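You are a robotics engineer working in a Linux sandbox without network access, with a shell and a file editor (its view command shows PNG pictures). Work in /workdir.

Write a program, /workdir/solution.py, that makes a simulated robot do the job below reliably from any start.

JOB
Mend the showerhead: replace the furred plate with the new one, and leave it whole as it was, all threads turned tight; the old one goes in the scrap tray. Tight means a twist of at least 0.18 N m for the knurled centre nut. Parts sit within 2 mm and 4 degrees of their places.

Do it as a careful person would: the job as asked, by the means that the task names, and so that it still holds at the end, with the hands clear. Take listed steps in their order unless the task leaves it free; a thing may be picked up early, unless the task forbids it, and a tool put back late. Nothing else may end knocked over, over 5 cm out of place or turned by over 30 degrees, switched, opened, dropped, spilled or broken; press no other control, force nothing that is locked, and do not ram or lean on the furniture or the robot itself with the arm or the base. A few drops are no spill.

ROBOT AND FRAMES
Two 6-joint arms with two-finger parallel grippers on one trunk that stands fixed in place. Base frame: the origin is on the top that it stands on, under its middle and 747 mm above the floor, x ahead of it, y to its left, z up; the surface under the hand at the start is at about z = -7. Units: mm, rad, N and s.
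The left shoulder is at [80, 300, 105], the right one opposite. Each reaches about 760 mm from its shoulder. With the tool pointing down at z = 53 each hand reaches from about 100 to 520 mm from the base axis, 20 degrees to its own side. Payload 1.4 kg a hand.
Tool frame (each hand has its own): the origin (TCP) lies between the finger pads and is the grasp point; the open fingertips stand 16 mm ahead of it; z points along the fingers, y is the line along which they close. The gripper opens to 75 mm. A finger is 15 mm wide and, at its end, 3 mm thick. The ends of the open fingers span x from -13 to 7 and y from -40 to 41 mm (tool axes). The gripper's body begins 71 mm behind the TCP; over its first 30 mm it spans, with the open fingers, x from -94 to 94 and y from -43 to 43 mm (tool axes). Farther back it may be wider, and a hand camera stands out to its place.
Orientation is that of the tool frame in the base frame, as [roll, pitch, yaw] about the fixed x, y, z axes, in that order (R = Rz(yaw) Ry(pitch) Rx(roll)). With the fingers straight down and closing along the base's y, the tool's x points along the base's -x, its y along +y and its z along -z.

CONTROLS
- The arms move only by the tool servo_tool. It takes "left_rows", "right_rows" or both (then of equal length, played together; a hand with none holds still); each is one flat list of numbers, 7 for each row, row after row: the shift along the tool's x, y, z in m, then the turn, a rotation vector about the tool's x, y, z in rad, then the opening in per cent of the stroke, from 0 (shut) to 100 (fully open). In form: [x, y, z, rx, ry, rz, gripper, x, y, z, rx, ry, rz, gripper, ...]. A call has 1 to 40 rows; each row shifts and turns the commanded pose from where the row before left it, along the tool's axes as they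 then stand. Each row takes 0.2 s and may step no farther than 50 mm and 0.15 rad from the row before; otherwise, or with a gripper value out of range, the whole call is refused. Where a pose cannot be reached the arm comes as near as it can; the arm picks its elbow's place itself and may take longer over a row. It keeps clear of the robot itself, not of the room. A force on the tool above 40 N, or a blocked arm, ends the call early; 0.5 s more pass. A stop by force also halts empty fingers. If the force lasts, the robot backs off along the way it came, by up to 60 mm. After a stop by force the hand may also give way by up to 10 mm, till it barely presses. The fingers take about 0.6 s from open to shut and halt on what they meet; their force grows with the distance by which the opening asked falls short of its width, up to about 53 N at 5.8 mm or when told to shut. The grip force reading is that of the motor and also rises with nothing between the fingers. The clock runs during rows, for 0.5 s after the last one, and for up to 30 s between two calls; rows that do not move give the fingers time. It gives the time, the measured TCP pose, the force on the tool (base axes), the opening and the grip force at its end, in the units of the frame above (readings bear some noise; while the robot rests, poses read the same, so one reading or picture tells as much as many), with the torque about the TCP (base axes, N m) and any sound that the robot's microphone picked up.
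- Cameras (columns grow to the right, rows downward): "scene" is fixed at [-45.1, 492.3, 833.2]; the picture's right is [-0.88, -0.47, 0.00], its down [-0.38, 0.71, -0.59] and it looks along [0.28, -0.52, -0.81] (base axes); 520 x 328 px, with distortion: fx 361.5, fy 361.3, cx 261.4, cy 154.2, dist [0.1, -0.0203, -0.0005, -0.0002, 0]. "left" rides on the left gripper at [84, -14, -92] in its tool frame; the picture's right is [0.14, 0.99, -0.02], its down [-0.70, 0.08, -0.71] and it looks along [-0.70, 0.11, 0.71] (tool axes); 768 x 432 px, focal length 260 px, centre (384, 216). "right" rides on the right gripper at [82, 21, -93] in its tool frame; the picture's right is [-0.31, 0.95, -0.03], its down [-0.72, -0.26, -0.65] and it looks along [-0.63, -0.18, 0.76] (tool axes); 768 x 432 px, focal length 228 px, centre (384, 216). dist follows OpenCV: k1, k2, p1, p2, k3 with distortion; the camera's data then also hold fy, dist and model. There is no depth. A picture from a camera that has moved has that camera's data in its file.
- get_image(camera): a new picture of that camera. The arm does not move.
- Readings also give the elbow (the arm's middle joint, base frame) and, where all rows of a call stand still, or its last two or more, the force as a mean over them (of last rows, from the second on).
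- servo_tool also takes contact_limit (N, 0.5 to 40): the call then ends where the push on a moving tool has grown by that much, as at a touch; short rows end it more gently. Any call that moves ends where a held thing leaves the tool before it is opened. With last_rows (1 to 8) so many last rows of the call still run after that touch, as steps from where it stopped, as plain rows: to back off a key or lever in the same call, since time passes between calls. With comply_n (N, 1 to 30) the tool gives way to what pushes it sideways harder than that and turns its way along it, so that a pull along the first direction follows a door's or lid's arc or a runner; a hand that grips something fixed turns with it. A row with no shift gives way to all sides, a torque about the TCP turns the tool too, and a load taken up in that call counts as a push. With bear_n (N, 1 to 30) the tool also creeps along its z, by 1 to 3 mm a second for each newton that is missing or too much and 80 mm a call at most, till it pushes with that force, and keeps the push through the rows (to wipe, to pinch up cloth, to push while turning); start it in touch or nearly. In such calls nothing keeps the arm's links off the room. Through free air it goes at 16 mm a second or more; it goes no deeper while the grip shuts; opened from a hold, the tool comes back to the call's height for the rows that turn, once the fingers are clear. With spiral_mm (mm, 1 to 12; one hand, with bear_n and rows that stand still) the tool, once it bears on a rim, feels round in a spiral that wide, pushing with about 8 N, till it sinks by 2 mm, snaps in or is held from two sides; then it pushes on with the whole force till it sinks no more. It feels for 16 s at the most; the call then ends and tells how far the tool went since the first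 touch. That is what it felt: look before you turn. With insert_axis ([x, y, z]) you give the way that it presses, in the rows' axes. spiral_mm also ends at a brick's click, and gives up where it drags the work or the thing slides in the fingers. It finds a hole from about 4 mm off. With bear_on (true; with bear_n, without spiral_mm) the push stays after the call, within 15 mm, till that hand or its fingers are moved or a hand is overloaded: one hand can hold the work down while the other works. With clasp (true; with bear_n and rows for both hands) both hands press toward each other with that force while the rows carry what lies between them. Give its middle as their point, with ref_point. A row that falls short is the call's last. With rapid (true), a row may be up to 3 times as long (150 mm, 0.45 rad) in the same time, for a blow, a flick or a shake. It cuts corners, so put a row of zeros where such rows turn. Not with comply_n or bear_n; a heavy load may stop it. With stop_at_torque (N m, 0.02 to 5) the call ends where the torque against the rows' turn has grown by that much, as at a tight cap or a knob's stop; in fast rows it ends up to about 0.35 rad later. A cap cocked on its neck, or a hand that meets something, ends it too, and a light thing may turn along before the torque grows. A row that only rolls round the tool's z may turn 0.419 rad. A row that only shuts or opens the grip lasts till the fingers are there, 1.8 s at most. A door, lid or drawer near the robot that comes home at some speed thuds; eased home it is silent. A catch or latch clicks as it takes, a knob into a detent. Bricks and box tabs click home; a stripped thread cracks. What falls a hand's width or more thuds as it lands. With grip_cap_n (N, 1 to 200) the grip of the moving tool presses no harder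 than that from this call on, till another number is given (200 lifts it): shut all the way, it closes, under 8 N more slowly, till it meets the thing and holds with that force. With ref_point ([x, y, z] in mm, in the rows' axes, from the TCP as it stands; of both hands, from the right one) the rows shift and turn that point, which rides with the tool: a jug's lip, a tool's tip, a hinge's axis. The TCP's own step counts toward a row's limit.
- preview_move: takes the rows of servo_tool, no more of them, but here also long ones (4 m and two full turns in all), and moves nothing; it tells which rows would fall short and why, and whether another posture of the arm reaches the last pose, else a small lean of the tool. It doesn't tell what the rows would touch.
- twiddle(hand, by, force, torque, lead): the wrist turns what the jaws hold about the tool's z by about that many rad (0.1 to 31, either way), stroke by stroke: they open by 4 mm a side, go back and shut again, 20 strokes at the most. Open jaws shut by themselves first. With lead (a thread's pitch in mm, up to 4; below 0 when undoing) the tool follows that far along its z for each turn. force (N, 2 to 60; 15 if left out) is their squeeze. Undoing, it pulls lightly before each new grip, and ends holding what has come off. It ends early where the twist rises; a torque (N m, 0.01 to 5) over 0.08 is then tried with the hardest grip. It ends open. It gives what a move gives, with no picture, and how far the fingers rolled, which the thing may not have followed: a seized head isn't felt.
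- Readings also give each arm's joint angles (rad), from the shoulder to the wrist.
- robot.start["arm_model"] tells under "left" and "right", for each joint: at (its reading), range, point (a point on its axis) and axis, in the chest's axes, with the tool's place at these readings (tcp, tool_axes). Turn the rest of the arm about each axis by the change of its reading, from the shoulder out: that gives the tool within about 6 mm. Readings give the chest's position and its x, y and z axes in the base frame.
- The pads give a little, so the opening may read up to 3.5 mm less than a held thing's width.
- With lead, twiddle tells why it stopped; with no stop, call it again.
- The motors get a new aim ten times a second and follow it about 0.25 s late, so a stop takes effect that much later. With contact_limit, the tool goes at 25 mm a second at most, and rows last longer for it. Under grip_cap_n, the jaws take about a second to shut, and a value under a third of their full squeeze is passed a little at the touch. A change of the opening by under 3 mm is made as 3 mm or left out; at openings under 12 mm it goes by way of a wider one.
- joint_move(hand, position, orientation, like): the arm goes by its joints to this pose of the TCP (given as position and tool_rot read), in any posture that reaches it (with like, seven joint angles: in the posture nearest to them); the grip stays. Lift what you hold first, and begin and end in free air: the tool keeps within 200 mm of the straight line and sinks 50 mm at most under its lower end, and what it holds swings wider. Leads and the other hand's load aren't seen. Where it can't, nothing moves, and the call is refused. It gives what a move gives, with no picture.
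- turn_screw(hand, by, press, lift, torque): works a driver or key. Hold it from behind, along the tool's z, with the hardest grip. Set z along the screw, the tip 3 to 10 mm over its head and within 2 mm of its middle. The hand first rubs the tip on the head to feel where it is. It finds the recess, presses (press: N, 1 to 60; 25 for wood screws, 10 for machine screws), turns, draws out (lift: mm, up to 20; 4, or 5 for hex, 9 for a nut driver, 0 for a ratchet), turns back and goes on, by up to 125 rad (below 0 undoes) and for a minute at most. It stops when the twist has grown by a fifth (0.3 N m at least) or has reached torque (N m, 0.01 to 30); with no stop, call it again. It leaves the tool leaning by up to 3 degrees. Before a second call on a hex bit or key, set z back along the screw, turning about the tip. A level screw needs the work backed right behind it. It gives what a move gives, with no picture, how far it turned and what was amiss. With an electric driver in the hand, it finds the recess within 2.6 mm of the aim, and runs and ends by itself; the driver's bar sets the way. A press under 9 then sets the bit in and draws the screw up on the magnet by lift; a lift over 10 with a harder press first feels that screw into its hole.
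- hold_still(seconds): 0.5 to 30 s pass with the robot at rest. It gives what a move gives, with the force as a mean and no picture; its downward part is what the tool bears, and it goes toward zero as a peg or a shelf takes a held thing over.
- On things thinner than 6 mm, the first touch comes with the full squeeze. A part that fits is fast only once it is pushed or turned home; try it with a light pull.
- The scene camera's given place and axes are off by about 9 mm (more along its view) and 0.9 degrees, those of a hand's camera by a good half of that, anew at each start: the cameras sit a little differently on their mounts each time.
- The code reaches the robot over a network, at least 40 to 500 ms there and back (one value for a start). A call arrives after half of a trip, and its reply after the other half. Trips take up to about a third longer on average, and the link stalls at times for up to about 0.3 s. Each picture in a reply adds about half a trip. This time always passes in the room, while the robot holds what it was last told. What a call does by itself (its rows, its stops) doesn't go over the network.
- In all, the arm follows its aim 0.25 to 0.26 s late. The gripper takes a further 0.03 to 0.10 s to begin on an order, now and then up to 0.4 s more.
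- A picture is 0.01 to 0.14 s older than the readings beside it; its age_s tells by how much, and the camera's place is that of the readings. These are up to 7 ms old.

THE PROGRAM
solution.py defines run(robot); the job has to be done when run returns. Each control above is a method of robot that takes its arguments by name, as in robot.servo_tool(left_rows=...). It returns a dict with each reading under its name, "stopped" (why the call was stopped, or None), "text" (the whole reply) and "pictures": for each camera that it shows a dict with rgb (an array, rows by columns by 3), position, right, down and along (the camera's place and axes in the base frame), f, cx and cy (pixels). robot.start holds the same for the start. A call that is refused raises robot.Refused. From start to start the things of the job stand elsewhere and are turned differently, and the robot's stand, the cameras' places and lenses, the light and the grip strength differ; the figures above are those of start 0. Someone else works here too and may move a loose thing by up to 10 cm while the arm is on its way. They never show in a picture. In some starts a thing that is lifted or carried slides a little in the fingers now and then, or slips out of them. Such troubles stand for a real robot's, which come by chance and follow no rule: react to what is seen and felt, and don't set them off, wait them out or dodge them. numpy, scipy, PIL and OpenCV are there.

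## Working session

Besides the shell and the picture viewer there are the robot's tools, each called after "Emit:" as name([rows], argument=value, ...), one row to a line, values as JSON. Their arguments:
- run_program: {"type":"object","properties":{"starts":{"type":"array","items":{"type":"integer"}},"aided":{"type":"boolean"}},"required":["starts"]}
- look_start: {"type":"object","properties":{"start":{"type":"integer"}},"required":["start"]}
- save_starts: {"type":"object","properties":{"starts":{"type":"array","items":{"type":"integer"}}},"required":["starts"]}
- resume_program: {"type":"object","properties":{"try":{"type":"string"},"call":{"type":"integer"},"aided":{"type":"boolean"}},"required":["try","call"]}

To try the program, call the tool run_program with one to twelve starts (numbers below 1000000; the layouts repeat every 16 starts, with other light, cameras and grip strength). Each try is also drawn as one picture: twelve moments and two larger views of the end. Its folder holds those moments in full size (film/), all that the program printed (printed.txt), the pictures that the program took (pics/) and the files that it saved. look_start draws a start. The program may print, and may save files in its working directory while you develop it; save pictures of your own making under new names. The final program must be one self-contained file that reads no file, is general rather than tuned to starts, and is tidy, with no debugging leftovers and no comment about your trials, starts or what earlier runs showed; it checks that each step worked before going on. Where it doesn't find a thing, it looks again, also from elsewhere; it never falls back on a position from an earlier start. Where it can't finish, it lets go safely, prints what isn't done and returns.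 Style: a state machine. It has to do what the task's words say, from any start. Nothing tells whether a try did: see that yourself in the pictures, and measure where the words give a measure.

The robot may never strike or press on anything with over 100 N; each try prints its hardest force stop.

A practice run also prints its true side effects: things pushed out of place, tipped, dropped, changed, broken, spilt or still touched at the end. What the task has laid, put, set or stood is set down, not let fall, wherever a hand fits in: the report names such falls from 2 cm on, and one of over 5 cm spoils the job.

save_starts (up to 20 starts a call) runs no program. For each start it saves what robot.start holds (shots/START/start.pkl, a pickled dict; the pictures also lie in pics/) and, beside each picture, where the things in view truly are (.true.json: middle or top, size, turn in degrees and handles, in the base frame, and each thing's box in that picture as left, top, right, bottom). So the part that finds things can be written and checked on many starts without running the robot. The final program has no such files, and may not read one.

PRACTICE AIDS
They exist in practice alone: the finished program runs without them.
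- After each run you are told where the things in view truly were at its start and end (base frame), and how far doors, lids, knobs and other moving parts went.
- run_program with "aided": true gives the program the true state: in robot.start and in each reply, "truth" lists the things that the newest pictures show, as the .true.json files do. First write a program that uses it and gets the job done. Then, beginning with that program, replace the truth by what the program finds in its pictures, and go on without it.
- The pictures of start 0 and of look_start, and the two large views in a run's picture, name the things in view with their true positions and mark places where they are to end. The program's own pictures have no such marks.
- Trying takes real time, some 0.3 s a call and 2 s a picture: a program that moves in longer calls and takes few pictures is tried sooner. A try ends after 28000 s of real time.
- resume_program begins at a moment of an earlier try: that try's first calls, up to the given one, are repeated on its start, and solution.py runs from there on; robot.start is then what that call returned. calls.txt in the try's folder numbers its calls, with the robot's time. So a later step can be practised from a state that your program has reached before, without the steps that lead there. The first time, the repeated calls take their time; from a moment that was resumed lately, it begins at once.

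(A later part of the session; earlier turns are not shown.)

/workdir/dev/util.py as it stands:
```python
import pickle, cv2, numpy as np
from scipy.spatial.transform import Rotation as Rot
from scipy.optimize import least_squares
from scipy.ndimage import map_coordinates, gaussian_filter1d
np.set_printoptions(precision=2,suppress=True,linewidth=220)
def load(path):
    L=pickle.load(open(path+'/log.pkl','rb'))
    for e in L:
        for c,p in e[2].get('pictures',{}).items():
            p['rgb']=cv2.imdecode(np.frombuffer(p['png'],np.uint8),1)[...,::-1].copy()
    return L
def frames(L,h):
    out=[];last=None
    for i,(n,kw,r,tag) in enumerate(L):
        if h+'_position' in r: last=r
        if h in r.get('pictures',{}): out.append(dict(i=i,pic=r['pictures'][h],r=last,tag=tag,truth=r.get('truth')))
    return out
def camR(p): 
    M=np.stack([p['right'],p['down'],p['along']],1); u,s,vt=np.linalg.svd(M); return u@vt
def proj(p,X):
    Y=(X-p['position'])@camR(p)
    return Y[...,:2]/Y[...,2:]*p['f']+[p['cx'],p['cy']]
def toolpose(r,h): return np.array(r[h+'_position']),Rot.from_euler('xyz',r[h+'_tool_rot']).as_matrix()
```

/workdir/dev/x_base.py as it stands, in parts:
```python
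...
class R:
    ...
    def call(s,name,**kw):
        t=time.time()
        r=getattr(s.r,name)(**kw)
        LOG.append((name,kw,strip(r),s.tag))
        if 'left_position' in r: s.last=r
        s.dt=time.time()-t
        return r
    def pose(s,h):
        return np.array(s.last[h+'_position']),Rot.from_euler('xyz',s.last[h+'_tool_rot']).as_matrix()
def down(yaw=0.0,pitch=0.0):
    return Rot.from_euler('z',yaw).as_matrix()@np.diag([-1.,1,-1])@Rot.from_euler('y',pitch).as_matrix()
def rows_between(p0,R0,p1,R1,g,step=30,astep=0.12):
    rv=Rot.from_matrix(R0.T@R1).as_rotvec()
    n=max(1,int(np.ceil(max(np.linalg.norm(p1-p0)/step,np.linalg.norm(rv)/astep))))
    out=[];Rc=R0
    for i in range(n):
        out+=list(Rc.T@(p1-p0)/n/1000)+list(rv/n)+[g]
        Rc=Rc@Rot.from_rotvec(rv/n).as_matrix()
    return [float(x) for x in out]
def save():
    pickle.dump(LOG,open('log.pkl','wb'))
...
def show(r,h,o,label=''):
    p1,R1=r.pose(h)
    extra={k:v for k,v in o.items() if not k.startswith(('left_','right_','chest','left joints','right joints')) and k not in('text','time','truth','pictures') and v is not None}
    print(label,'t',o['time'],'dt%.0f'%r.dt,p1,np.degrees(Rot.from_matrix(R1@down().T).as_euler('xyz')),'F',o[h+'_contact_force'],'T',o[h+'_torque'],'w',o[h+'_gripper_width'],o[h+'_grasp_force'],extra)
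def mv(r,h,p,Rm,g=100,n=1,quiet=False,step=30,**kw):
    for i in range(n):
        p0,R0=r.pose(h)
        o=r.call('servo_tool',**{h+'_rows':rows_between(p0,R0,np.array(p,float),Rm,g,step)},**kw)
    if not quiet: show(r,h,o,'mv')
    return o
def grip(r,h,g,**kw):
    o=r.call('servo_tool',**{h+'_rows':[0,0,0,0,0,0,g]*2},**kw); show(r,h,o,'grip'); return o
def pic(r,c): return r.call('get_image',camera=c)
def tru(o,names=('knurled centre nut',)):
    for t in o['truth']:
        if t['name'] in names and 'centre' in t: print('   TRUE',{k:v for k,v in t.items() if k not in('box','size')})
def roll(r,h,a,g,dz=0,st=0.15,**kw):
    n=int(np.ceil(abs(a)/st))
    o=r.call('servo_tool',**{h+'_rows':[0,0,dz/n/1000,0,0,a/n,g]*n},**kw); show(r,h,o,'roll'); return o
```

View /workdir/dev/m1.png

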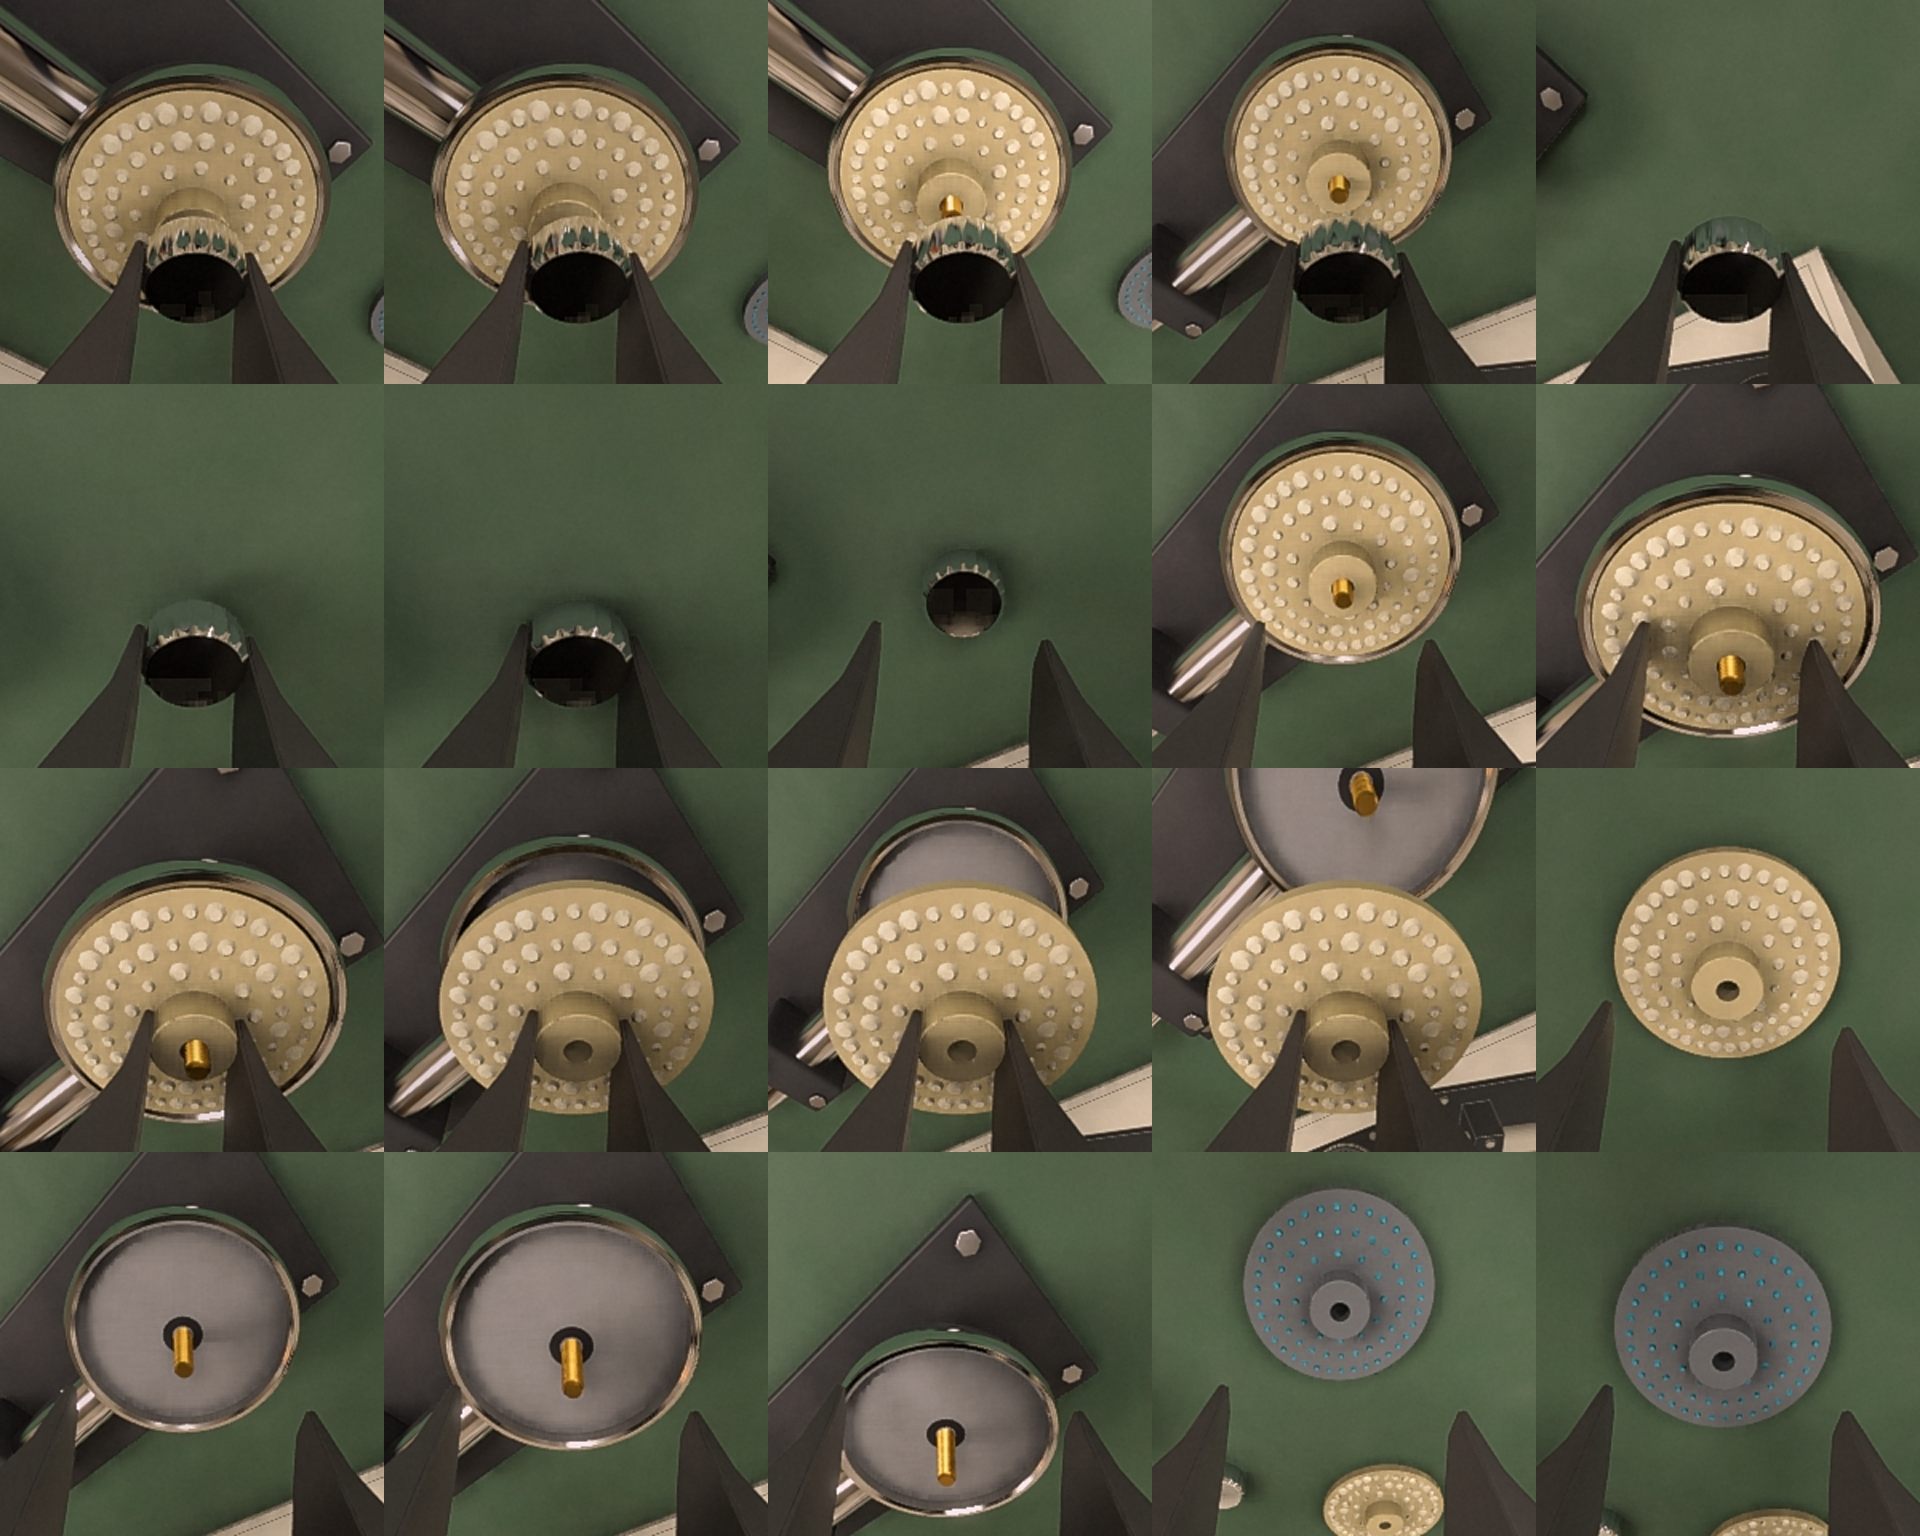

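```bash
cd /workdir; tail -1 runs/007_start0/calls.txt; sed -i "s/extra={k:v for/extra={k[:30]:str(v)[:70] for/; s/if not k.startswith(('left_'/if not k.startswith(('stopped in','left_'/" dev/x_base.py; sed -i "s/print('   TRUE',{k:v for k,v in t.items() if k not in('box','size')})/print('   TRUE',t['name'][:6],t['centre'],t['yaw'],t['tilt'],t['foot_top_z'])/" dev/x_base.py; cat > dev/x1.py <<'E'
def run(robot):
    r=R(robot)
    try:
        h='left'; N=['new plate']
        Rm=down(-1.2)
        mv(r,h,[214,308,70],Rm,n=2,g=70); pic(r,h)
        mv(r,h,[214,308,17],Rm,n=3,g=70); pic(r,h)
        grip(r,h,0,grip_cap_n=40); tru(pic(r,h),N)
        mv(r,h,[214,308,120],Rm,g=0)
        Rm=down(-0.73)
        mv(r,h,[253,119,115],Rm,g=0,n=3); o=pic(r,h); tru(o,N)
        for k in range(2):
            c=[t for t in o['truth'] if t['name']=='new plate'][0]['centre']
            p=r.pose(h)[0]+[253-c[0],119-c[1],0]; p[2]=107
            mv(r,h,p,Rm,g=0,n=2); o=pic(r,h); tru(o,N)
        p[2]=66
        mv(r,h,p,Rm,g=0,contact_limit=5,step=3); tru(pic(r,h),N)
        if r.pose(h)[0][2]>78:
            o=r.call('servo_tool',left_rows=[0,0,0,0,0,0,0]*5,bear_n=6,spiral_mm=4); show(r,h,o,'spiral'); tru(pic(r,h),N)
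            print([l for l in o['text'].split('\n') if not l.startswith(('left_','right_','chest'))])
        if r.pose(h)[0][2]>78: return
        grip(r,h,70)
        mv(r,h,[253,119,120],Rm,g=70); tru(pic(r,h),N)
        mv(r,h,[351,242,120],Rm,g=70)
        mv(r,h,[351,242,40],Rm,g=70,n=2); pic(r,h)
        mv(r,h,[351,242,10],Rm,g=70,n=3); pic(r,h)
        grip(r,h,0,grip_cap_n=30); tru(pic(r,h))
        mv(r,h,[351,242,115],Rm,g=0)
        mv(r,h,[253,119,110],Rm,g=0,n=3); o=pic(r,h); tru(o)
        for k in range(2):
            c=[t for t in o['truth'] if t['name'].endswith('nut')][0]['centre']
            p=r.pose(h)[0]+[253-c[0],119-c[1],0]; p[2]=102
            mv(r,h,p,Rm,g=0,n=2); o=pic(r,h); tru(o)
        p[2]=85
        mv(r,h,p,Rm,g=0,contact_limit=4,step=3); tru(pic(r,h))
        roll(r,h,1.4,0,bear_n=4); tru(pic(r,h))
        z=r.pose(h)[0][2]
        for k in range(3):
            grip(r,h,60); 
            roll(r,h,-2.8,60,st=0.4)
            mv(r,h,[253,119,z-1],down(-0.73+1.4),g=60,quiet=True)
            grip(r,h,0,grip_cap_n=30)
            roll(r,h,2.8,0,dz=0.6,st=0.25,stop_at_torque=0.15)
            tru(pic(r,h)); z-=0.56
    finally: save()
E
cat dev/x_base.py dev/x1.py > solution.py
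```

```text
195 288.2 s get_image
```

Emit:
resume_program(try="007_start0", call=195, aided=true)

```text
start 0: the program crashed; ended at 311 s after 21 calls; force stops 0; side effects: none; picture: runs/008_start0/film.png
truly, at the start (base frame, mm): new plate middle [214.0, 308.0, 3.0], turned -82.0 degrees; knurled centre nut middle [253.0, 119.0, 77.0], turned -91.0 degrees; furred plate middle [253.0, 119.0, 58.0], turned -83.0 degrees; scrap tray top [239.0, -238.0, -3.0], turned -117.0 degrees; scrap tray middle [239.0, -238.0, 5.0], turned -117.0 degrees; polishing cloth middle [657.0, -396.0, 3.0], turned -89.0 degrees; leaflet middle [548.0, 10.0, 136.0], turned -92.0 degrees; cream cleaner middle [496.0, 650.0, 95.0], turned -58.0 degrees
truly, at the end (base frame, mm): new plate middle [214.0, 308.0, 3.0], turned -82.0 degrees; knurled centre nut middle [351.0, 242.0, 1.0], turned -96.0 degrees; furred plate middle [370.0, 359.0, 3.0], turned -42.0 degrees; scrap tray top [239.0, -238.0, -3.0], turned -117.0 degrees; scrap tray middle [239.0, -238.0, 5.0], turned -117.0 degrees; leaflet middle [548.0, 10.0, 136.0], turned -92.0 degrees; polishing cloth middle [657.0, -396.0, 3.0], turned -89.0 degrees
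mv t 290.8 dt0 [211.  309.3  61.7] [-0.21 -0.11 -1.41] F [1.2, 0.3, 1.6] T [-0.05, 0.03, -0.01] w 52.3 0.1 {'left hand out of reach, approa': "row 1 (row 1: the arm would meet the robot's body; short by 2.0 mm and"}
mv t 294.2 dt1 [211.  309.3  61.7] [-0.21 -0.11 -1.41] F [0.5, 0.6, 1.2] T [0.0, 0.01, -0.03] w 52.3 0.1 {'left hand out of reach, approa': "row 1 (row 1: the arm would meet the robot's body; short by 5.0 mm and"}
grip t 297.1 dt1 [211.  309.4  61.4] [-0.09 -0.11 -1.29] F [0.4, 0.8, 1.1] T [-0.01, 0.04, -0.03] w 0.0 9.2 {}
   TRUE new pl [214.0, 308.0, 3.0] -82.0 0 [-7.0, 13.0]
mv t 300.3 dt1 [214.6 309.6 117.1] [ -0.72   0.17 -68.1 ] F [0.8, 1.1, -1.9] T [-0.02, -0.02, 0.03] w 0.0 8.8 {}
mv t 304.5 dt0 [253.2 117.9 115.3] [  0.09   0.23 -41.97] F [-2.3, 1.0, -1.1] T [-0.03, 0.0, -0.03] w 0.0 8.8 {}
   TRUE new pl [214.0, 308.0, 3.0] -82.0 0 [-7.0, 13.0]
mv t 307.9 dt1 [288.2 -37.3 110.6] [ -0.09  -0.57 -41.52] F [-2.7, 4.9, -2.7] T [-0.08, -0.03, -0.03] w 0.0 9.4 {'left hand out of reach, approa': 'row 1 (row 1: joint 4 at its end (1 is at the shoulder); short by 14.0'}
   TRUE new pl [214.0, 308.0, 3.0] -82.0 0 [-7.0, 13.0]
mv t 310.3 dt0 [289.  -41.9 108.9] [ -0.21  -0.97 -41.52] F [-1.9, 5.3, -1.7] T [0.0, -0.03, -0.05] w 0.0 8.8 {'left hand out of reach, approa': 'row 1 (row 1: joint 4 at its end (1 is at the shoulder); short by 25.0'}
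   TRUE new pl [214.0, 308.0, 3.0] -82.0 0 [-7.0, 13.0]
Traceback (most recent call last):
  File "solution.py", line 72, in run
    mv(r,h,p,Rm,g=0,contact_limit=5,step=3); tru(pic(r,h),N)
    ~~^^^^^^^^^^^^^^^^^^^^^^^^^^^^^^^^^^^^^
  File "solution.py", line 44, in mv
    o=r.call('servo_tool',**{h+'_rows':rows_between(p0,R0,np.array(p,float),Rm,g,step)},**kw)
  File "solution.py", line 17, in call
    r=getattr(s.r,name)(**kw)
Refused: rows must be a list of 7 to 280 entries
```

```bash
cd /workdir; python3 - <<'E'
s=open('dev/x1.py').read()
s=s.replace("        mv(r,h,[214,308,70],Rm,n=2,g=70); pic(r,h)\n","""        mv(r,h,[230,308,110],down(0),g=70)
        for y in (0,-1.2,-1.8):
            p0,R0=r.pose(h); p1=np.array([214,308,110.]); p2=np.array([214,308,15.])
            o=r.call('preview_move',left_rows=rows_between(p0,R0,p1,down(y),70,200,0.5)+rows_between(p1,down(y),p2,down(y),70,20)); print(r.dt,{k:v for k,v in o.items() if k!='truth'})
        mv(r,h,[214,308,110],Rm,g=70)
        mv(r,h,[214,308,70],Rm,n=2,g=70); pic(r,h)
""").replace("        mv(r,h,[214,308,120],Rm,g=0)\n","        if r.last['left_gripper_width']<20: return\n        mv(r,h,[214,308,120],Rm,g=0)\n")
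open('dev/x1.py','w').write(s)
E
cat dev/x_base.py dev/x1.py > solution.py
```

```text
(no output)
```

Emit:
resume_program(try="007_start0", call=195, aided=true)

```text
start 0: the program ran to its end; ended at 378 s after 73 calls; force stops 0; side effects: sh nut is still touched; picture: runs/009_start0/film.png
truly, at the start (base frame, mm): new plate middle [214.0, 308.0, 3.0], turned -82.0 degrees; knurled centre nut middle [253.0, 119.0, 77.0], turned -91.0 degrees; furred plate middle [253.0, 119.0, 58.0], turned -83.0 degrees; scrap tray top [239.0, -238.0, -3.0], turned -117.0 degrees; scrap tray middle [239.0, -238.0, 5.0], turned -117.0 degrees; polishing cloth middle [657.0, -396.0, 3.0], turned -89.0 degrees; leaflet middle [548.0, 10.0, 136.0], turned -92.0 degrees; cream cleaner middle [496.0, 650.0, 95.0], turned -58.0 degrees
truly, at the end (base frame, mm): new plate middle [254.0, 119.0, 58.0], turned -55.0 degrees; knurled centre nut middle [253.0, 119.0, 83.0], turned 74.0 degrees; furred plate middle [370.0, 359.0, 3.0], turned -42.0 degrees; scrap tray top [239.0, -238.0, -3.0], turned -117.0 degrees; scrap tray middle [239.0, -238.0, 5.0], turned -117.0 degrees; leaflet middle [548.0, 10.0, 136.0], turned -92.0 degrees; polishing cloth middle [657.0, -396.0, 3.0], turned -89.0 degrees
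.7 dt1 [251.7 120.8 110.1] [  0.09   0.11 -41.92] F [-1.7, 0.8, -2.8] T [-0.03, -0.01, 0.04] w 32.2 30.3 {}
   TRUE knurle [252.0, 119.0, 101.0] -96.0 0 [93.0, 109.0]
mv t 339.1 dt1 [253.6 122.2 101.9] [ -0.09  -0.11 -41.75] F [-1.8, 1.3, -0.7] T [0.01, -0.04, 0.04] w 32.2 30.7 {}
   TRUE knurle [254.0, 121.0, 93.0] -96.0 0 [85.0, 101.0]
mv t 341.4 dt1 [252.7 121.1 101. ] [ -0.03   0.11 -41.69] F [-1.4, 1.6, -0.6] T [0.02, -0.02, -0.05] w 32.2 30.4 {}
   TRUE knurle [254.0, 121.0, 92.0] -96.0 0 [84.0, 100.0]
mv t 343.6 dt2 [252.9 118.7  95. ] [ -0.38  -0.11 -41.57] F [0.0, 1.2, -0.4] T [0.04, 0.01, 0.0] w 31.9 28.6 {'stopped': 'stopped in row 5 (left hand): the force on the tool changed by as much'}
   TRUE knurle [253.0, 119.0, 85.0] -91.0 5 [76.0, 95.0]
roll t 346.8 dt4 [253.2 119.3  93.5] [  -0.21   -0.29 -120.93] F [1.1, -1.3, 4.3] T [-0.12, -0.32, 0.07] w 31.8 28.2 {}
   TRUE knurle [253.0, 119.0, 84.0] -169.0 0 [76.0, 92.0]
grip t 348.8 dt2 [253.  119.5  93.7] [  -0.21   -0.29 -120.76] F [0.2, -0.4, 0.4] T [0.03, -0.03, 0.0] w 44.8 0.2 {}
roll t 351.0 dt1 [253.3 117.5  85.8] [ 0.61  0.17 37.91] F [-2.4, 0.6, 0.1] T [-0.01, -0.04, -0.04] w 44.8 0.0 {}
grip t 354.1 dt1 [253.8 118.7  90.7] [-0.21 -0.11 38.71] F [-0.2, -0.7, 0.2] T [0.05, 0.06, 0.04] w 32.4 30.1 {}
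roll t 357.4 dt3 [253.7 120.9  90.9] [  -0.21    0.11 -120.81] F [2.7, -5.0, 0.4] T [0.23, 0.2, 0.1] w 32.4 30.7 {}
   TRUE knurle [253.0, 119.0, 84.0] 31.0 0 [76.0, 92.0]
grip t 359.2 dt1 [253.4 121.1  90.8] [  -0.32    0.11 -120.99] F [1.5, -0.4, 0.4] T [-0.01, 0.0, 0.01] w 45.4 0.0 {}
roll t 361.3 dt1 [252.8 120.4  94. ] [ 0.03 -0.17 38.48] F [2.1, -2.9, 1.5] T [0.04, -0.01, -0.04] w 45.4 0.0 {}
grip t 364.1 dt1 [253.9 118.6  91.4] [-0.61 -0.17 38.71] F [-1.6, -0.5, 0.3] T [0.07, 0.06, 0.01] w 32.4 26.3 {}
roll t 367.8 dt4 [253.4 120.3  91.7] [  -0.21    0.   -120.41] F [1.9, -1.7, 1.6] T [-0.13, -0.21, 0.07] w 32.2 31.4 {}
   TRUE knurle [253.0, 119.0, 83.0] -128.0 0 [75.0, 91.0]
grip t 369.4 dt1 [253.5 120.3  91.7] [  -0.21    0.   -120.81] F [1.5, -0.9, 0.3] T [0.01, 0.05, 0.01] w 45.2 0.0 {}
roll t 371.6 dt1 [253.1 118.5  91.1] [ 0.03 -0.11 38.19] F [0.9, -0.3, 0.4] T [-0.03, -0.04, -0.03] w 45.2 0.1 {}
grip t 374.3 dt2 [253.7 118.3  91.5] [-0.61 -0.11 38.59] F [2.5, -1.9, 0.6] T [0.0, 0.02, -0.02] w 31.9 25.7 {}
roll t 377.9 dt5 [254.  121.1  91.7] [  -0.21   -0.11 -120.41] F [1.6, -0.8, 1.6] T [-0.07, -0.01, 0.07] w 31.9 26.4 {}
   TRUE knurle [253.0, 119.0, 83.0] 74.0 0 [75.0, 91.0]
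```

```bash
cd /workdir; head -26 runs/009_start0/printed.txt | cut -c1-700; tail -1 runs/009_start0/calls.txt; cat > dev/x1.py <<'E'
def run(robot):
    r=R(robot)
    try:
        h='left'; z=91.5
        for k in range(13):
            r.call('servo_tool',left_rows=[0,0,0,0,0,0,60]*2+[0,0,0,0,0,-0.4,60]*7)
            mv(r,h,[253,119,z-1],down(-0.73+1.4),g=60,quiet=True)
            r.call('servo_tool',left_rows=[0,0,0,0,0,0,0],grip_cap_n=200)
            o=roll(r,h,2.8,0,dz=0.6,st=0.2,stop_at_torque=0.15)
            tru(pic(r,h)); z-=0.56
            if o['stopped']: print(o['stopped']); break
        for k in range(40):
            o=roll(r,h,0.04,0)
            if k%3==0: tru(pic(r,h))
    finally: save()
E
cat dev/x_base.py dev/x1.py > solution.py
```

```text
mv t 289.6 dt1 [227.8 308.3 106.2] [0.03 0.52 0.03] F [-4.4, 0.0, -3.4] T [-0.01, -0.07, -0.06] w 56.3 0.0 {}
0.16978979110717773 {'stopped': None, 'text': "left hand would fall short: row 5, 6 (row 5: the arm would meet the robot's body; short by 11.0 mm and 0.0 rad; no clear posture reaches the last pose from here; it does with the tool turned by [-0.192, 0.192, 0.0] rad about the base axes)", 'left hand would fall short': "row 5, 6 (row 5: the arm would meet the robot's body; short by 11.0 mm and 0.0 rad; no clear posture reaches the last pose from here; it does with the tool turned by [-0.192, 0.192, 0.0] rad about the base axes)", 'pictures': {}}
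0.14547300338745117 {'stopped': None, 'text': 'every row is in reach', 'every row is in reach': '', 'pictures': {}}
0.15584945678710938 {'stopped': None, 'text': 'every row is in reach', 'every row is in reach': '', 'pictures': {}}
mv t 293.5 dt1 [219.7 306.2 113.2] [  0.49  -0.69 -68.27] F [0.4, 2.0, 0.7] T [-0.09, -0.03, -0.02] w 52.3 0.1 {}
mv t 295.8 dt0 [212.9 307.8  69.6] [  0.09  -0.23 -68.67] F [0.5, 0.2, 0.2] T [0.0, 0.05, 0.03] w 52.3 0.0 {}
mv t 299.4 dt1 [214.5 308.2  16.1] [ -0.32   0.11 -68.9 ] F [1.2, -1.7, 1.5] T [-0.04, 0.02, 0.06] w 52.3 0.1 {}
grip t 301.8 dt2 [214.2 308.3  16.1] [ -0.44   0.17 -69.02] F [-0.9, -0.9, 1.1] T [-0.03, 0.01, -0.01] w 25.8 36.8 {}
   TRUE new pl [214.0, 309.0, 3.0] -82.0 0 [-7.0, 13.0]
mv t 303.9 dt1 [210.4 309.4 115.4] [ -0.66   0.57 -68.62] F [0.7, 0.2, -2.2] T [-0.01, -0.03, 0.03] w 25.8 36.6 {}
mv t 308.2 dt1 [254.4 117.5 116. ] [  0.32  -0.11 -41.69] F [-1.8, 2.0, -2.5] T [0.0, -0.01, -0.01] w 25.8 36.5 {}
   TRUE new pl [253.0, 118.0, 101.0] -55.0 1 [91.0, 112.0]
mv t 310.5 dt1 [254.8 118.1 106.9] [  0.09   0.   -42.09] F [-1.5, -0.5, -0.3] T [0.05, 0.0, 0.06] w 25.8 36.8 {}
   TRUE new pl [253.0, 119.0, 93.0] -56.0 1 [82.0, 103.0]
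mv t 312.8 dt1 [254.8 118.9 105.2] [ -0.03   0.57 -41.97] F [-2.8, 3.2, -1.1] T [0.0, -0.02, -0.08] w 25.8 36.6 {}
   TRUE new pl [254.0, 120.0, 91.0] -55.0 1 [80.0, 102.0]
mv t 316.9 dt4 [254.7 117.2  72.8] [  0.03  -0.17 -41.92] F [0.0, 0.4, -0.3] T [0.02, 0.04, 0.02] w 25.9 36.7 {'stopped': 'stopped in row 14 (left hand): the force on the tool changed by as muc'}
   TRUE new pl [254.0, 119.0, 59.0] -55.0 0 [48.0, 69.0]
grip t 318.7 dt1 [254.8 117.3  72.8] [ -0.02  -0.23 -41.63] F [-0.8, 0.6, 0.4] T [0.03, 0.03, -0.02] w 52.9 0.1 {}
mv t 319.9 dt1 [252.1 119.5 114.1] [ -0.03   1.09 -41.8 ] F [-1.2, 2.0, -2.5] T [-0.03, -0.06, -0.03] w 52.9 0.0 {}
   TRUE new pl [254.0, 119.0, 58.0] -55.0 0 [48.0, 68.0]
mv t 322.4 dt1 [350.5 241.8 126.5] [  0.61  -0.97 -41.63] F [-4.7, 0.7, -2.0] T [0.04, -0.06, 0.06] w 52.9 0.1 {}
mv t 324.8 dt0 [351.  241.3  39.5] [ -0.38   0.29 -41.97] F [0.4, -0.8, 2.5] T [0.02, 0.02, 0.02] w 52.9 0.1 {}
mv t 328.2 dt0 [350.5 242.    9.1] [ -0.09   0.06 -41.57] F [2.5, 0.2, 2.2] T [0.02, -0.05, 0.01] w 52.8 0.0 {}
grip t 330.6 dt1 [350.4 242.1   9.1] [  0.02  -0.11 -41.52] F [1.0, -0.8, 0.9] T [0.06, 0.08, -0.02] w 32.2 31.0 {}
   TRUE knurle [351.0, 242.0, 1.0] -96.0 0 [-7.0, 9.0]
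268 378.2 s get_image
```

Emit:
resume_program(try="009_start0", call=268, aided=true)

```text
start 0: the program ran to its end; ended at 549 s after 119 calls; force stops 0; side effects: sh nut is still touched; picture: runs/010_start0/film.png
truly, at the start (base frame, mm): new plate middle [214.0, 308.0, 3.0], turned -82.0 degrees; knurled centre nut middle [253.0, 119.0, 77.0], turned -91.0 degrees; furred plate middle [253.0, 119.0, 58.0], turned -83.0 degrees; scrap tray top [239.0, -238.0, -3.0], turned -117.0 degrees; scrap tray middle [239.0, -238.0, 5.0], turned -117.0 degrees; polishing cloth middle [657.0, -396.0, 3.0], turned -89.0 degrees; leaflet middle [548.0, 10.0, 136.0], turned -92.0 degrees; cream cleaner middle [496.0, 650.0, 95.0], turned -58.0 degrees
truly, at the end (base frame, mm): new plate middle [254.0, 119.0, 58.0], turned -55.0 degrees; knurled centre nut middle [253.0, 119.0, 76.0], turned -149.0 degrees; furred plate middle [370.0, 359.0, 3.0], turned -42.0 degrees; scrap tray top [239.0, -238.0, -3.0], turned -117.0 degrees; scrap tray middle [239.0, -238.0, 5.0], turned -117.0 degrees; leaflet middle [548.0, 10.0, 136.0], turned -92.0 degrees; polishing cloth middle [657.0, -396.0, 3.0], turned -89.0 degrees
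]
roll t 529.3 dt2 [253.  120.1  84.6] [  -0.21   -1.2  -117.32] F [2.0, -1.9, 0.0] T [0.03, 0.08, 0.59] w 32.3 53.1 {}
roll t 530.2 dt2 [253.2 120.   84.7] [  -0.38   -0.97 -119.61] F [1.2, -1.7, -0.2] T [-0.15, -0.33, 0.42] w 32.3 52.6 {}
roll t 531.2 dt2 [252.7 119.4  84.8] [  -0.26   -0.97 -122.59] F [1.3, -1.0, 1.2] T [-0.23, -0.32, 0.34] w 32.1 52.8 {}
   TRUE knurle [253.0, 119.0, 76.0] -148.0 0 [68.0, 84.0]
roll t 532.6 dt2 [252.6 119.1  84.9] [  -0.32   -0.8  -125.4 ] F [1.5, -1.0, 0.2] T [-0.24, -0.33, 0.22] w 31.9 52.8 {}
roll t 533.6 dt2 [252.6 119.   84.5] [  -0.09   -0.92 -128.78] F [2.3, -2.6, 2.5] T [0.12, 0.18, 0.2] w 31.7 53.4 {}
roll t 534.6 dt2 [252.4 118.8  84.6] [   0.09   -0.97 -129.98] F [1.2, -2.6, 1.5] T [-0.11, -0.18, 0.3] w 31.6 53.4 {}
   TRUE knurle [253.0, 119.0, 76.0] -148.0 0 [68.0, 84.0]
roll t 536.1 dt2 [252.3 118.9  84.4] [   0.21   -1.09 -131.47] F [-0.9, -1.9, 0.1] T [-0.04, -0.1, 0.55] w 31.5 53.3 {}
roll t 537.1 dt2 [252.1 118.9  84.5] [   0.09   -1.2  -132.79] F [1.0, -2.8, 2.5] T [-0.12, -0.06, 0.65] w 31.5 53.2 {}
roll t 538.1 dt2 [252.  118.7  84.6] [   0.03   -1.32 -134.11] F [-1.5, -2.7, 0.7] T [-0.25, -0.22, 0.78] w 31.5 53.5 {}
   TRUE knurle [253.0, 119.0, 76.0] -148.0 0 [68.0, 84.0]
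roll t 539.5 dt2 [252.2 119.   84.5] [   0.49   -1.2  -135.82] F [1.4, -1.5, 1.3] T [-0.36, 0.0, 0.85] w 31.7 52.3 {}
roll t 540.5 dt2 [252.6 119.8  84.4] [   0.49   -1.32 -138.98] F [1.0, -4.5, 0.9] T [-0.1, 0.03, 0.8] w 31.9 52.9 {}
roll t 541.6 dt2 [252.9 120.   84.4] [   0.38   -1.09 -141.61] F [2.2, -4.2, 0.5] T [-0.04, -0.02, 0.77] w 32.1 52.6 {}
   TRUE knurle [253.0, 119.0, 76.0] -149.0 0 [68.0, 84.0]
roll t 542.9 dt2 [253.1 120.1  84.3] [   0.32   -0.97 -144.19] F [0.6, -3.4, 0.9] T [-0.27, -0.12, 0.62] w 32.2 52.9 {}
roll t 543.9 dt2 [253.1 120.2  84.3] [   0.49   -0.86 -147.11] F [1.4, -1.1, -0.9] T [-0.18, 0.01, 0.53] w 32.3 52.8 {}
roll t 544.9 dt2 [253.4 120.1  84.4] [   0.21   -0.8  -149.52] F [1.6, -0.9, 0.6] T [-0.28, -0.08, 0.48] w 32.3 52.8 {}
   TRUE knurle [253.0, 119.0, 76.0] -149.0 0 [68.0, 84.0]
roll t 546.2 dt2 [253.4 120.1  84.4] [   0.49   -0.69 -152.61] F [2.7, -2.6, 0.5] T [-0.2, -0.07, 0.33] w 32.2 53.4 {}
roll t 547.2 dt2 [253.2 119.9  84.4] [   0.44   -0.57 -155.48] F [2.1, -1.4, 0.6] T [-0.18, -0.05, 0.29] w 32.0 53.3 {}
roll t 548.2 dt2 [252.7 119.8  84.2] [   0.26   -0.63 -158.63] F [2.3, -1.1, 0.6] T [-0.15, -0.06, 0.13] w 31.8 53.0 {}
   TRUE knurle [253.0, 119.0, 76.0] -149.0 0 [68.0, 84.0]
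```

```bash
cd /workdir; head -50 runs/010_start0/printed.txt | cut -c1-250 | sed 's/dt[0-9]* //; s/  */ /g'
```

```text
roll t 387.2 [253.8 121.4 91.1] [ -0.09 -0.11 -120.99] F [2.9, -1.7, -0.6] T [0.05, -0.01, 0.06] w 32.0 52.8 {}
 TRUE knurle [253.0, 119.0, 82.0] -84.0 0 [74.0, 90.0]
roll t 397.0 [253.9 120.5 90.8] [ -0.26 -0.23 -120.81] F [2.3, -2.5, 2.1] T [-0.05, 0.05, 0.08] w 32.3 53.2 {}
 TRUE knurle [253.0, 119.0, 82.0] 117.0 0 [74.0, 89.0]
roll t 407.2 [253.9 120.5 89.9] [ -0.21 0. -120.53] F [2.3, -2.1, 2.0] T [-0.35, -0.19, 0.05] w 31.7 53.3 {}
 TRUE knurle [253.0, 119.0, 81.0] -44.0 0 [73.0, 89.0]
roll t 417.1 [253.5 120.4 88.8] [ -0.32 -0.23 -121.21] F [3.2, -2.3, 2.4] T [-0.02, 0.26, 0.11] w 31.7 53.0 {}
 TRUE knurle [253.0, 119.0, 81.0] 160.0 0 [73.0, 88.0]
roll t 426.9 [253.3 119.8 87.9] [ -0.32 -0.4 -120.3 ] F [2.5, 1.2, 0.0] T [-0.21, -0.04, 0.06] w 32.2 52.4 {}
 TRUE knurle [253.0, 119.0, 80.0] 2.0 0 [72.0, 88.0]
roll t 436.5 [253.7 120.9 87.9] [ 0.09 -0.11 -120.58] F [1.5, -0.9, 0.3] T [0.23, 0.07, 0.09] w 32.1 52.5 {}
 TRUE knurle [253.0, 119.0, 79.0] -158.0 0 [72.0, 87.0]
roll t 445.5 [253.8 120.4 87.9] [ -0.38 0.11 -120.41] F [2.5, -0.6, 0.0] T [-0.26, -0.2, 0.03] w 31.6 52.6 {}
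 TRUE knurle [253.0, 119.0, 79.0] 44.0 0 [71.0, 87.0]
roll t 455.5 [253.9 120.6 86.7] [ -0.21 0.4 -120.93] F [3.0, -2.2, 1.9] T [0.0, 0.0, 0.08] w 32.0 52.6 {}
 TRUE knurle [253.0, 119.0, 78.0] -113.0 0 [70.0, 86.0]
roll t 464.8 [254. 121.1 85.8] [ -0.26 0.17 -120.3 ] F [3.2, -1.7, -0.2] T [-0.21, -0.34, 0.06] w 32.3 52.7 {}
 TRUE knurle [253.0, 119.0, 78.0] 88.0 0 [70.0, 86.0]
roll t 474.7 [254.3 121.4 85.7] [ 0.15 0. -121.27] F [2.1, -4.1, 3.1] T [0.26, 0.14, 0.09] w 31.8 52.7 {}
 TRUE knurle [253.0, 119.0, 77.0] -74.0 0 [69.0, 85.0]
roll t 484.2 [253.5 120.4 85.6] [ -0.32 0. -120.87] F [3.6, -5.3, 3.0] T [0.22, 0.14, 0.09] w 31.6 52.7 {}
 TRUE knurle [253.0, 119.0, 77.0] 131.0 0 [69.0, 85.0]
roll t 493.6 [253.4 120.1 83.7] [ -0.21 0. -120.99] F [3.5, -3.6, 2.2] T [0.09, 0.17, 0.09] w 32.2 53.1 {}
 TRUE knurle [253.0, 119.0, 76.0] -28.0 0 [68.0, 84.0]
roll t 502.6 [252.8 120.2 84.7] [ -0.32 -0.17 -69.19] F [1.0, 1.2, -0.9] T [0.04, 0.4, -0.02] w 31.9 53.4 {'stopped': 'stopped in row 11 (left hand): the torque grew by the amount asked; th'}
 TRUE knurle [253.0, 119.0, 76.0] -140.0 0 [68.0, 84.0]
stopped in row 11 (left hand): the torque grew by the amount asked; the commanded pose is now the measured one
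roll t 504.0 [252.4 119.2 84.7] [ -0.32 -0.29 -69.59] F [0.4, -1.7, 0.0] T [0.11, -0.28, 0.15] w 31.9 52.6 {}
 TRUE knurle [253.0, 119.0, 76.0] -140.0 0 [68.0, 84.0]
roll t 505.5 [252.4 119.2 84.7] [ -0.32 -0.29 -69.71] F [1.8, -1.8, 1.9] T [-0.05, 0.25, 0.51] w 31.9 53.1 {}
roll t 506.5 [252.3 119.3 84.8] [ -0.38 -0.34 -70.51] F [0.1, -2.8, 0.4] T [0.04, -0.42, 0.58] w 31.9 53.4 {}
roll t 507.5 [252.4 119.1 84.7] [ -0.49 -0.29 -72.4 ] F [0.2, -1.8, 1.1] T [0.08, -0.33, 0.69] w 31.9 53.5 {}
 TRUE knurle [253.0, 119.0, 76.0] -142.0 0 [68.0, 84.0]
roll t 508.9 [252.6 119. 84.7] [ -0.49 -0.57 -74.8 ] F [2.9, -3.6, 1.7] T [0.03, -0.13, 0.72] w 32.1 53.1 {}
roll t 509.9 [252.5 118.7 85. ] [ -0.49 -0.52 -77.27] F [0.2, -1.0, 0.0] T [-0.02, -0.25, 0.67] w 32.2 53.2 {}
roll t 510.8 [252.5 118.7 85. ] [ -0.61 -0.52 -79.96] F [0.6, -2.4, 0.5] T [0.0, -0.28, 0.63] w 32.3 53.2 {}
 TRUE knurle [253.0, 119.0, 76.0] -143.0 0 [68.0, 84.0]
roll t 512.2 [252.6 119.1 85. ] [ -0.49 -0.63 -82.6 ] F [1.9, -2.3, 0.1] T [-0.03, -0.22, 0.47] w 32.3 53.3 {}
roll t 513.2 [252.6 119. 84.9] [ -0.38 -0.69 -85.86] F [2.0, -2.2, 1.4] T [0.01, 0.09, 0.44] w 32.2 52.8 {}
roll t 514.2 [252.6 118.9 84.9] [ -0.44 -0.8 -88.79] F [4.0, -2.1, 2.0] T [-0.01, 0.12, 0.32] w 32.0 52.7 {}
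 TRUE knurle [253.0, 119.0, 76.0] -143.0 0 [68.0, 84.0]
roll t 515.6 [252.5 118.7 84.9] [ -0.44 -0.97 -91.99] F [3.1, -4.3, 2.5] T [0.06, -0.04, 0.2] w 31.8 53.4 {}
roll t 516.6 [252.4 118.4 84.9] [ -0.38 -0.8 -93.83] F [1.4, -1.1, 1.9] T [-0.07, 0.13, 0.24] w 31.6 52.7 {}
roll t 517.5 [252.3 118.2 84.9] [ -0.38 -0.69 -94.92] F [2.3, -2.0, 0.7] T [-0.02, 0.11, 0.37] w 31.6 52.7 {}
 TRUE knurle [253.0, 119.0, 76.0] -143.0 0 [68.0, 84.0]
roll t 518.9 [252.7 117.9 84.9] [ -0.09 -1.32 -96.69] F [2.5, -3.6, 1.6] T [0.02, -0.28, 0.56] w 31.5 53.3 {}
roll t 519.9 [252.4 117.8 84.8] [ -0.21 -1.2 -97.72] F [1.4, -0.4, 0.3] T [-0.17, -0.25, 0.61] w 31.5 52.9 {}
roll t 521.0 [252.5 117.8 84.8] [ -0.09 -1.49 -99.61] F [4.1, -5.3, 2.8] T [0.16, 0.3, 0.89] w 31.5 52.9 {}
 TRUE knurle [253.0, 119.0, 76.0] -144.0 0 [68.0, 84.0]
roll t 522.5 [252.3 118.1 84.9] [ -0.26 -1.32 -101.1 ] F [1.7, -1.1, -0.1] T [-0.19, -0.33, 0.81] w 31.5 52.9 {}
```

```bash
cd /workdir; head -6 runs/005_start0/printed.txt | cut -c1-90; cat > dev/kin.py <<'E'
import numpy as np
from scipy.spatial.transform import Rotation as Rot
class Kin:
    def __init__(s,m,chest):
        s.j=[0,1,3,4,5,6]
        s.at=np.array(m['at'])[s.j]; s.rng=np.array(m['range'])[s.j]
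        s.pt=np.array(m['point'])[s.j]+chest; s.ax=np.array(m['axis'])[s.j]; s.ax/=np.linalg.norm(s.ax,axis=1)[:,None]
        s.tcp=np.array(m['tcp'])+chest; s.R0=Rot.from_matrix(np.array(m['tool_axes']).T).as_matrix()
    def fk(s,q):
        Rs=Rot.from_rotvec(s.ax*(q-s.at)[:,None]).as_matrix()
        R=np.eye(3);t=np.zeros(3);A=[];P=[]
        for Rj,a,p in zip(Rs,s.ax,s.pt):
            A.append(R@a);P.append(R@p+t)
            t=t+R@(p-Rj@p);R=R@Rj
        p=R@s.tcp+t;A=np.array(A)
        return p,R@s.R0,np.vstack([np.cross(A,p-np.array(P)).T,A.T])
    def ik(s,p,R,q=None):
        q=s.at.copy() if q is None else q.copy()
        for i in range(60):
            p0,R0,J=s.fk(q)
            e=np.r_[p-p0,200*Rot.from_matrix(R@R0.T).as_rotvec()]
            if np.linalg.norm(e)<1e-3: return q
            J[3:]*=200
            d=np.linalg.solve(J.T@J+np.eye(6),J.T@e); q+=d*min(1,0.4/abs(d).max())
        return None
E
cat > dev/a2.py <<'E'
from util import *
from kin import Kin
from x_base import down
d=pickle.load(open('shots/0/start.pkl','rb'))
K=Kin(d['arm_model']['left'],np.array(d['chest position']))
L=load('runs/007_start0')
E=[]
for n,kw,r,t in L:
    if 'left_position' in r:
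        p,R,J=K.fk(np.array(r['left_joint angles'])[K.j]); p1,R1=toolpose(r,'left')
        E.append(np.r_[p-p1,np.degrees(Rot.from_matrix(R@R1.T).as_rotvec())])
print(np.mean(E,0),np.std(E,0))
for pitch in (0.1,0,-0.15,-0.3):
  for yaw in (0,1.4):
    out=[]
    for z in (15,60,90,115,140,170,200):
        ok=[]
        for r in range(100,650,10):
            R=Rot.from_euler('y',pitch).as_matrix()@down(yaw)
            q=K.ik(np.array([60+r,300,z]),R)
            if q is not None and (q>K.rng[:,0]).all() and (q<K.rng[:,1]).all(): ok.append(r)
        out.append((z,ok[0],ok[-1]) if ok else (z,))
    print(pitch,yaw,out)
E
python3 dev/a2.py
```

```text
mv t 1.7 dt1 [302.  198.7 147.5] [ -0.61  -0.11 -17.39] F [4.8, -1.3, 2.1] T [-0.03, -0.01
mv t 5.0 dt0 [280.4  21.1 141.6] [ 0.09 -0.11  0.09] F [-0.7, 2.1, -0.9] T [-0.04, -0.02, 
mv t 7.2 dt1 [ 281.3 -247.9  150.2] [ 0.32 -0.17 45.13] F [3.4, 0.5, 0.3] T [0.06, -0.06, 
mv t 9.6 dt0 [ 277.6 -205.   149.6] [-2.04  7.16 59.97] F [-1.9, -2.5, -1.7] T [0.11, 0.01
mv t 12.0 dt0 [ 277.6 -205.   149.6] [-2.04  7.16 59.97] F [-1.5, -2.7, -1.5] T [0.06, -0.
mv t 14.4 dt0 [280.3  19.8 140.7] [-0.09 -0.29 -0.61] F [1.9, -1.1, 0.3] T [0.02, 0.04, 0.
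[-0.06  0.02  0.18  0.01  0.01 -0.01] [0.22 0.25 0.21 0.06 0.06 0.06]
0.1 0 [(15, 100, 430), (60, 100, 410), (90, 100, 380), (115, 100, 350), (140, 100, 300), (170,), (200,)]
0.1 1.4 [(15, 100, 470), (60, 100, 440), (90, 100, 410), (115, 100, 380), (140, 140, 330), (170,), (200,)]
0 0 [(15, 100, 460), (60, 100, 440), (90, 100, 420), (115, 100, 390), (140, 100, 360), (170, 150, 290), (200,)]
0 1.4 [(15, 100, 500), (60, 100, 470), (90, 100, 450), (115, 100, 430), (140, 120, 390), (170, 190, 330), (200,)]
-0.15 0 [(15, 100, 500), (60, 100, 480), (90, 100, 470), (115, 100, 450), (140, 100, 430), (170, 110, 390), (200, 170, 330)]
-0.15 1.4 [(15, 100, 540), (60, 100, 520), (90, 100, 500), (115, 100, 490), (140, 100, 470), (170, 130, 430), (200, 190, 370)]
-0.3 0 [(15, 100, 540), (60, 100, 520), (90, 100, 510), (115, 100, 490), (140, 100, 480), (170, 100, 450), (200, 120, 420)]
-0.3 1.4 [(15, 100, 570), (60, 100, 560), (90, 100, 550), (115, 100, 530), (140, 100, 520), (170, 110, 500), (200, 140, 460)]
```

```bash
cd /workdir; cat > dev/x_mot.py <<'E'
class Arm:
    def __init__(s,r,h):
        s.r=r;s.h=h;st=r.r.start
        s.K=Kin(st['arm_model'][h],np.array(st['chest position'])); s.base=s.K.pt[0][:2]; s.side=1 if h=='left' else -1
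    def q(s): return np.array(s.r.last[s.h+'_joint angles'])[s.K.j]
    def az(s,p): d=p[:2]-s.base; return np.arctan2(d[1],d[0])
    def polar(s,rad,az,z): return np.r_[s.base+rad*np.array([np.cos(az),np.sin(az)]),z]
    def lean(s,p,R,q):
        a=s.az(p); ax=np.array([np.sin(a),-np.cos(a),0])
        for t in np.arange(0,0.9,0.015):
            R1=Rot.from_rotvec(ax*t).as_matrix()@R
            q1=s.K.ik(p,R1,q)
            if q1 is not None and q1[3]<s.K.rng[3,1]-0.03: return R1,q1
        return R,q
    def go(s,p,rel,g=100,n=1,label='go'):
        p=np.array(p,float); p0,R0=s.r.pose(s.h); q=s.q()
        y0=np.arctan2(-R0[1,0],-R0[0,0]); a0=s.az(p0); a1=s.az(p)
        rel0=(y0-a0+np.pi)%(2*np.pi)-np.pi
        t0=Rot.from_matrix(R0@down(y0).T).as_rotvec()
        r0=np.linalg.norm(p0[:2]-s.base); r1=np.linalg.norm(p[:2]-s.base)
        N=int(max(1,np.ceil(max(np.linalg.norm([r1-r0,(a1-a0)*max(r0,r1),p[2]-p0[2]])/35,(abs(a1+rel-a0-rel0)+np.linalg.norm(t0))/0.125))))
        rows=[];pc,Rc=p0,R0
        for i in range(1,N+1):
            u=i/N; a=a0+u*(a1-a0)
            pi=s.polar(r0+u*(r1-r0),a,p0[2]+u*(p[2]-p0[2]))
            Ri,q=s.lean(pi,Rot.from_rotvec(t0*(1-u)).as_matrix()@down(a+rel0+u*(rel-rel0)),q)
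            rows+=rows_between(pc,Rc,pi,Ri,g,48,0.148); pc,Rc=pi,Ri
        for k in range(0,len(rows),280):
            o=s.r.call('servo_tool',**{s.h+'_rows':rows[k:k+280]})
        errs=[]
        for k in range(n):
            if k: o=mv(s.r,s.h,pc,Rc,g,quiet=True)
            errs.append(s.r.pose(s.h)[0]-p)
        print(label,s.h,p,rel,'err',*errs,'F',o[s.h+'_contact_force'],'T',o[s.h+'_torque'],o['stopped'] or '',[v[:70] for k,v in o.items() if 'out of reach' in k])
        return o
E
cat > dev/x1.py <<'E'
def run(robot):
    r=R(robot)
    T={}
    def look(c,tag):
        r.tag=tag; o=pic(r,c); r.tag=''
        for t in o['truth']:
            if 'centre' in t: T[t['name']]=np.array(t['centre'])
    try:
        A={h:Arm(r,h) for h in('left','right')}
        for h in('right','left'):
            a=A[h]; s=a.side
            a.go(a.polar(230,a.az(r.pose(h)[0]),160),0)
            a.go(a.polar(200,0.5*s,160),0); look(h,'open')
            a.go(a.polar(200,0.5*s,160),0,g=0);grip(r,h,0); look(h,'shut')
            a.go(a.polar(200,-0.2*s,180),0,g=0); look(h,'survey')
            a.go(a.polar(200,-0.9*s,180),0,g=0); look(h,'survey')
            a.go(a.polar(330,-0.7*s,170),-1.2*s,g=0); look(h,'survey')
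            a.go(a.polar(330,0.0*s,170),1.2*s,g=0); look(h,'survey')
            for n,z in(('scrap tray',110),('new plate',60)):
                if n in T and np.linalg.norm(T[n][:2]-a.base)<420:
                    a.go(T[n]+[0,0,140],-1.2*s)
                    a.go(T[n]+[0,0,z],-1.2*s,n=2); look(h,n)
                    a.go(T[n]+[0,0,140],-1.2*s); look(h,n)
            a.go(a.polar(200,0.7*s,160),0)
        look('scene','parked')
        a=A['left'];h='left'; H=T['knurled centre nut']
        a.go(H+[0,0,70],0)
        for rel in(0,-1.4,0,1.4,0):
            a.go(H+[0,0,60],rel,n=2); look(h,'head')
            a.go(H+[0,0,32],rel,n=4); look(h,'head')
        for d in ([30,0,0],[-30,0,0],[0,30,0],[0,-30,0],[0,0,-15]):
            a.go(H+[0,0,32]+d,1.4 if 0 else 0)
            a.go(H+[0,0,32],0,n=1); look(h,'head')
        a.go(H+[0,0,70],0)
    finally: save()
E
cat dev/x_base.py dev/kin.py dev/x_mot.py dev/x1.py > solution.py
```

```text
(no output)
```

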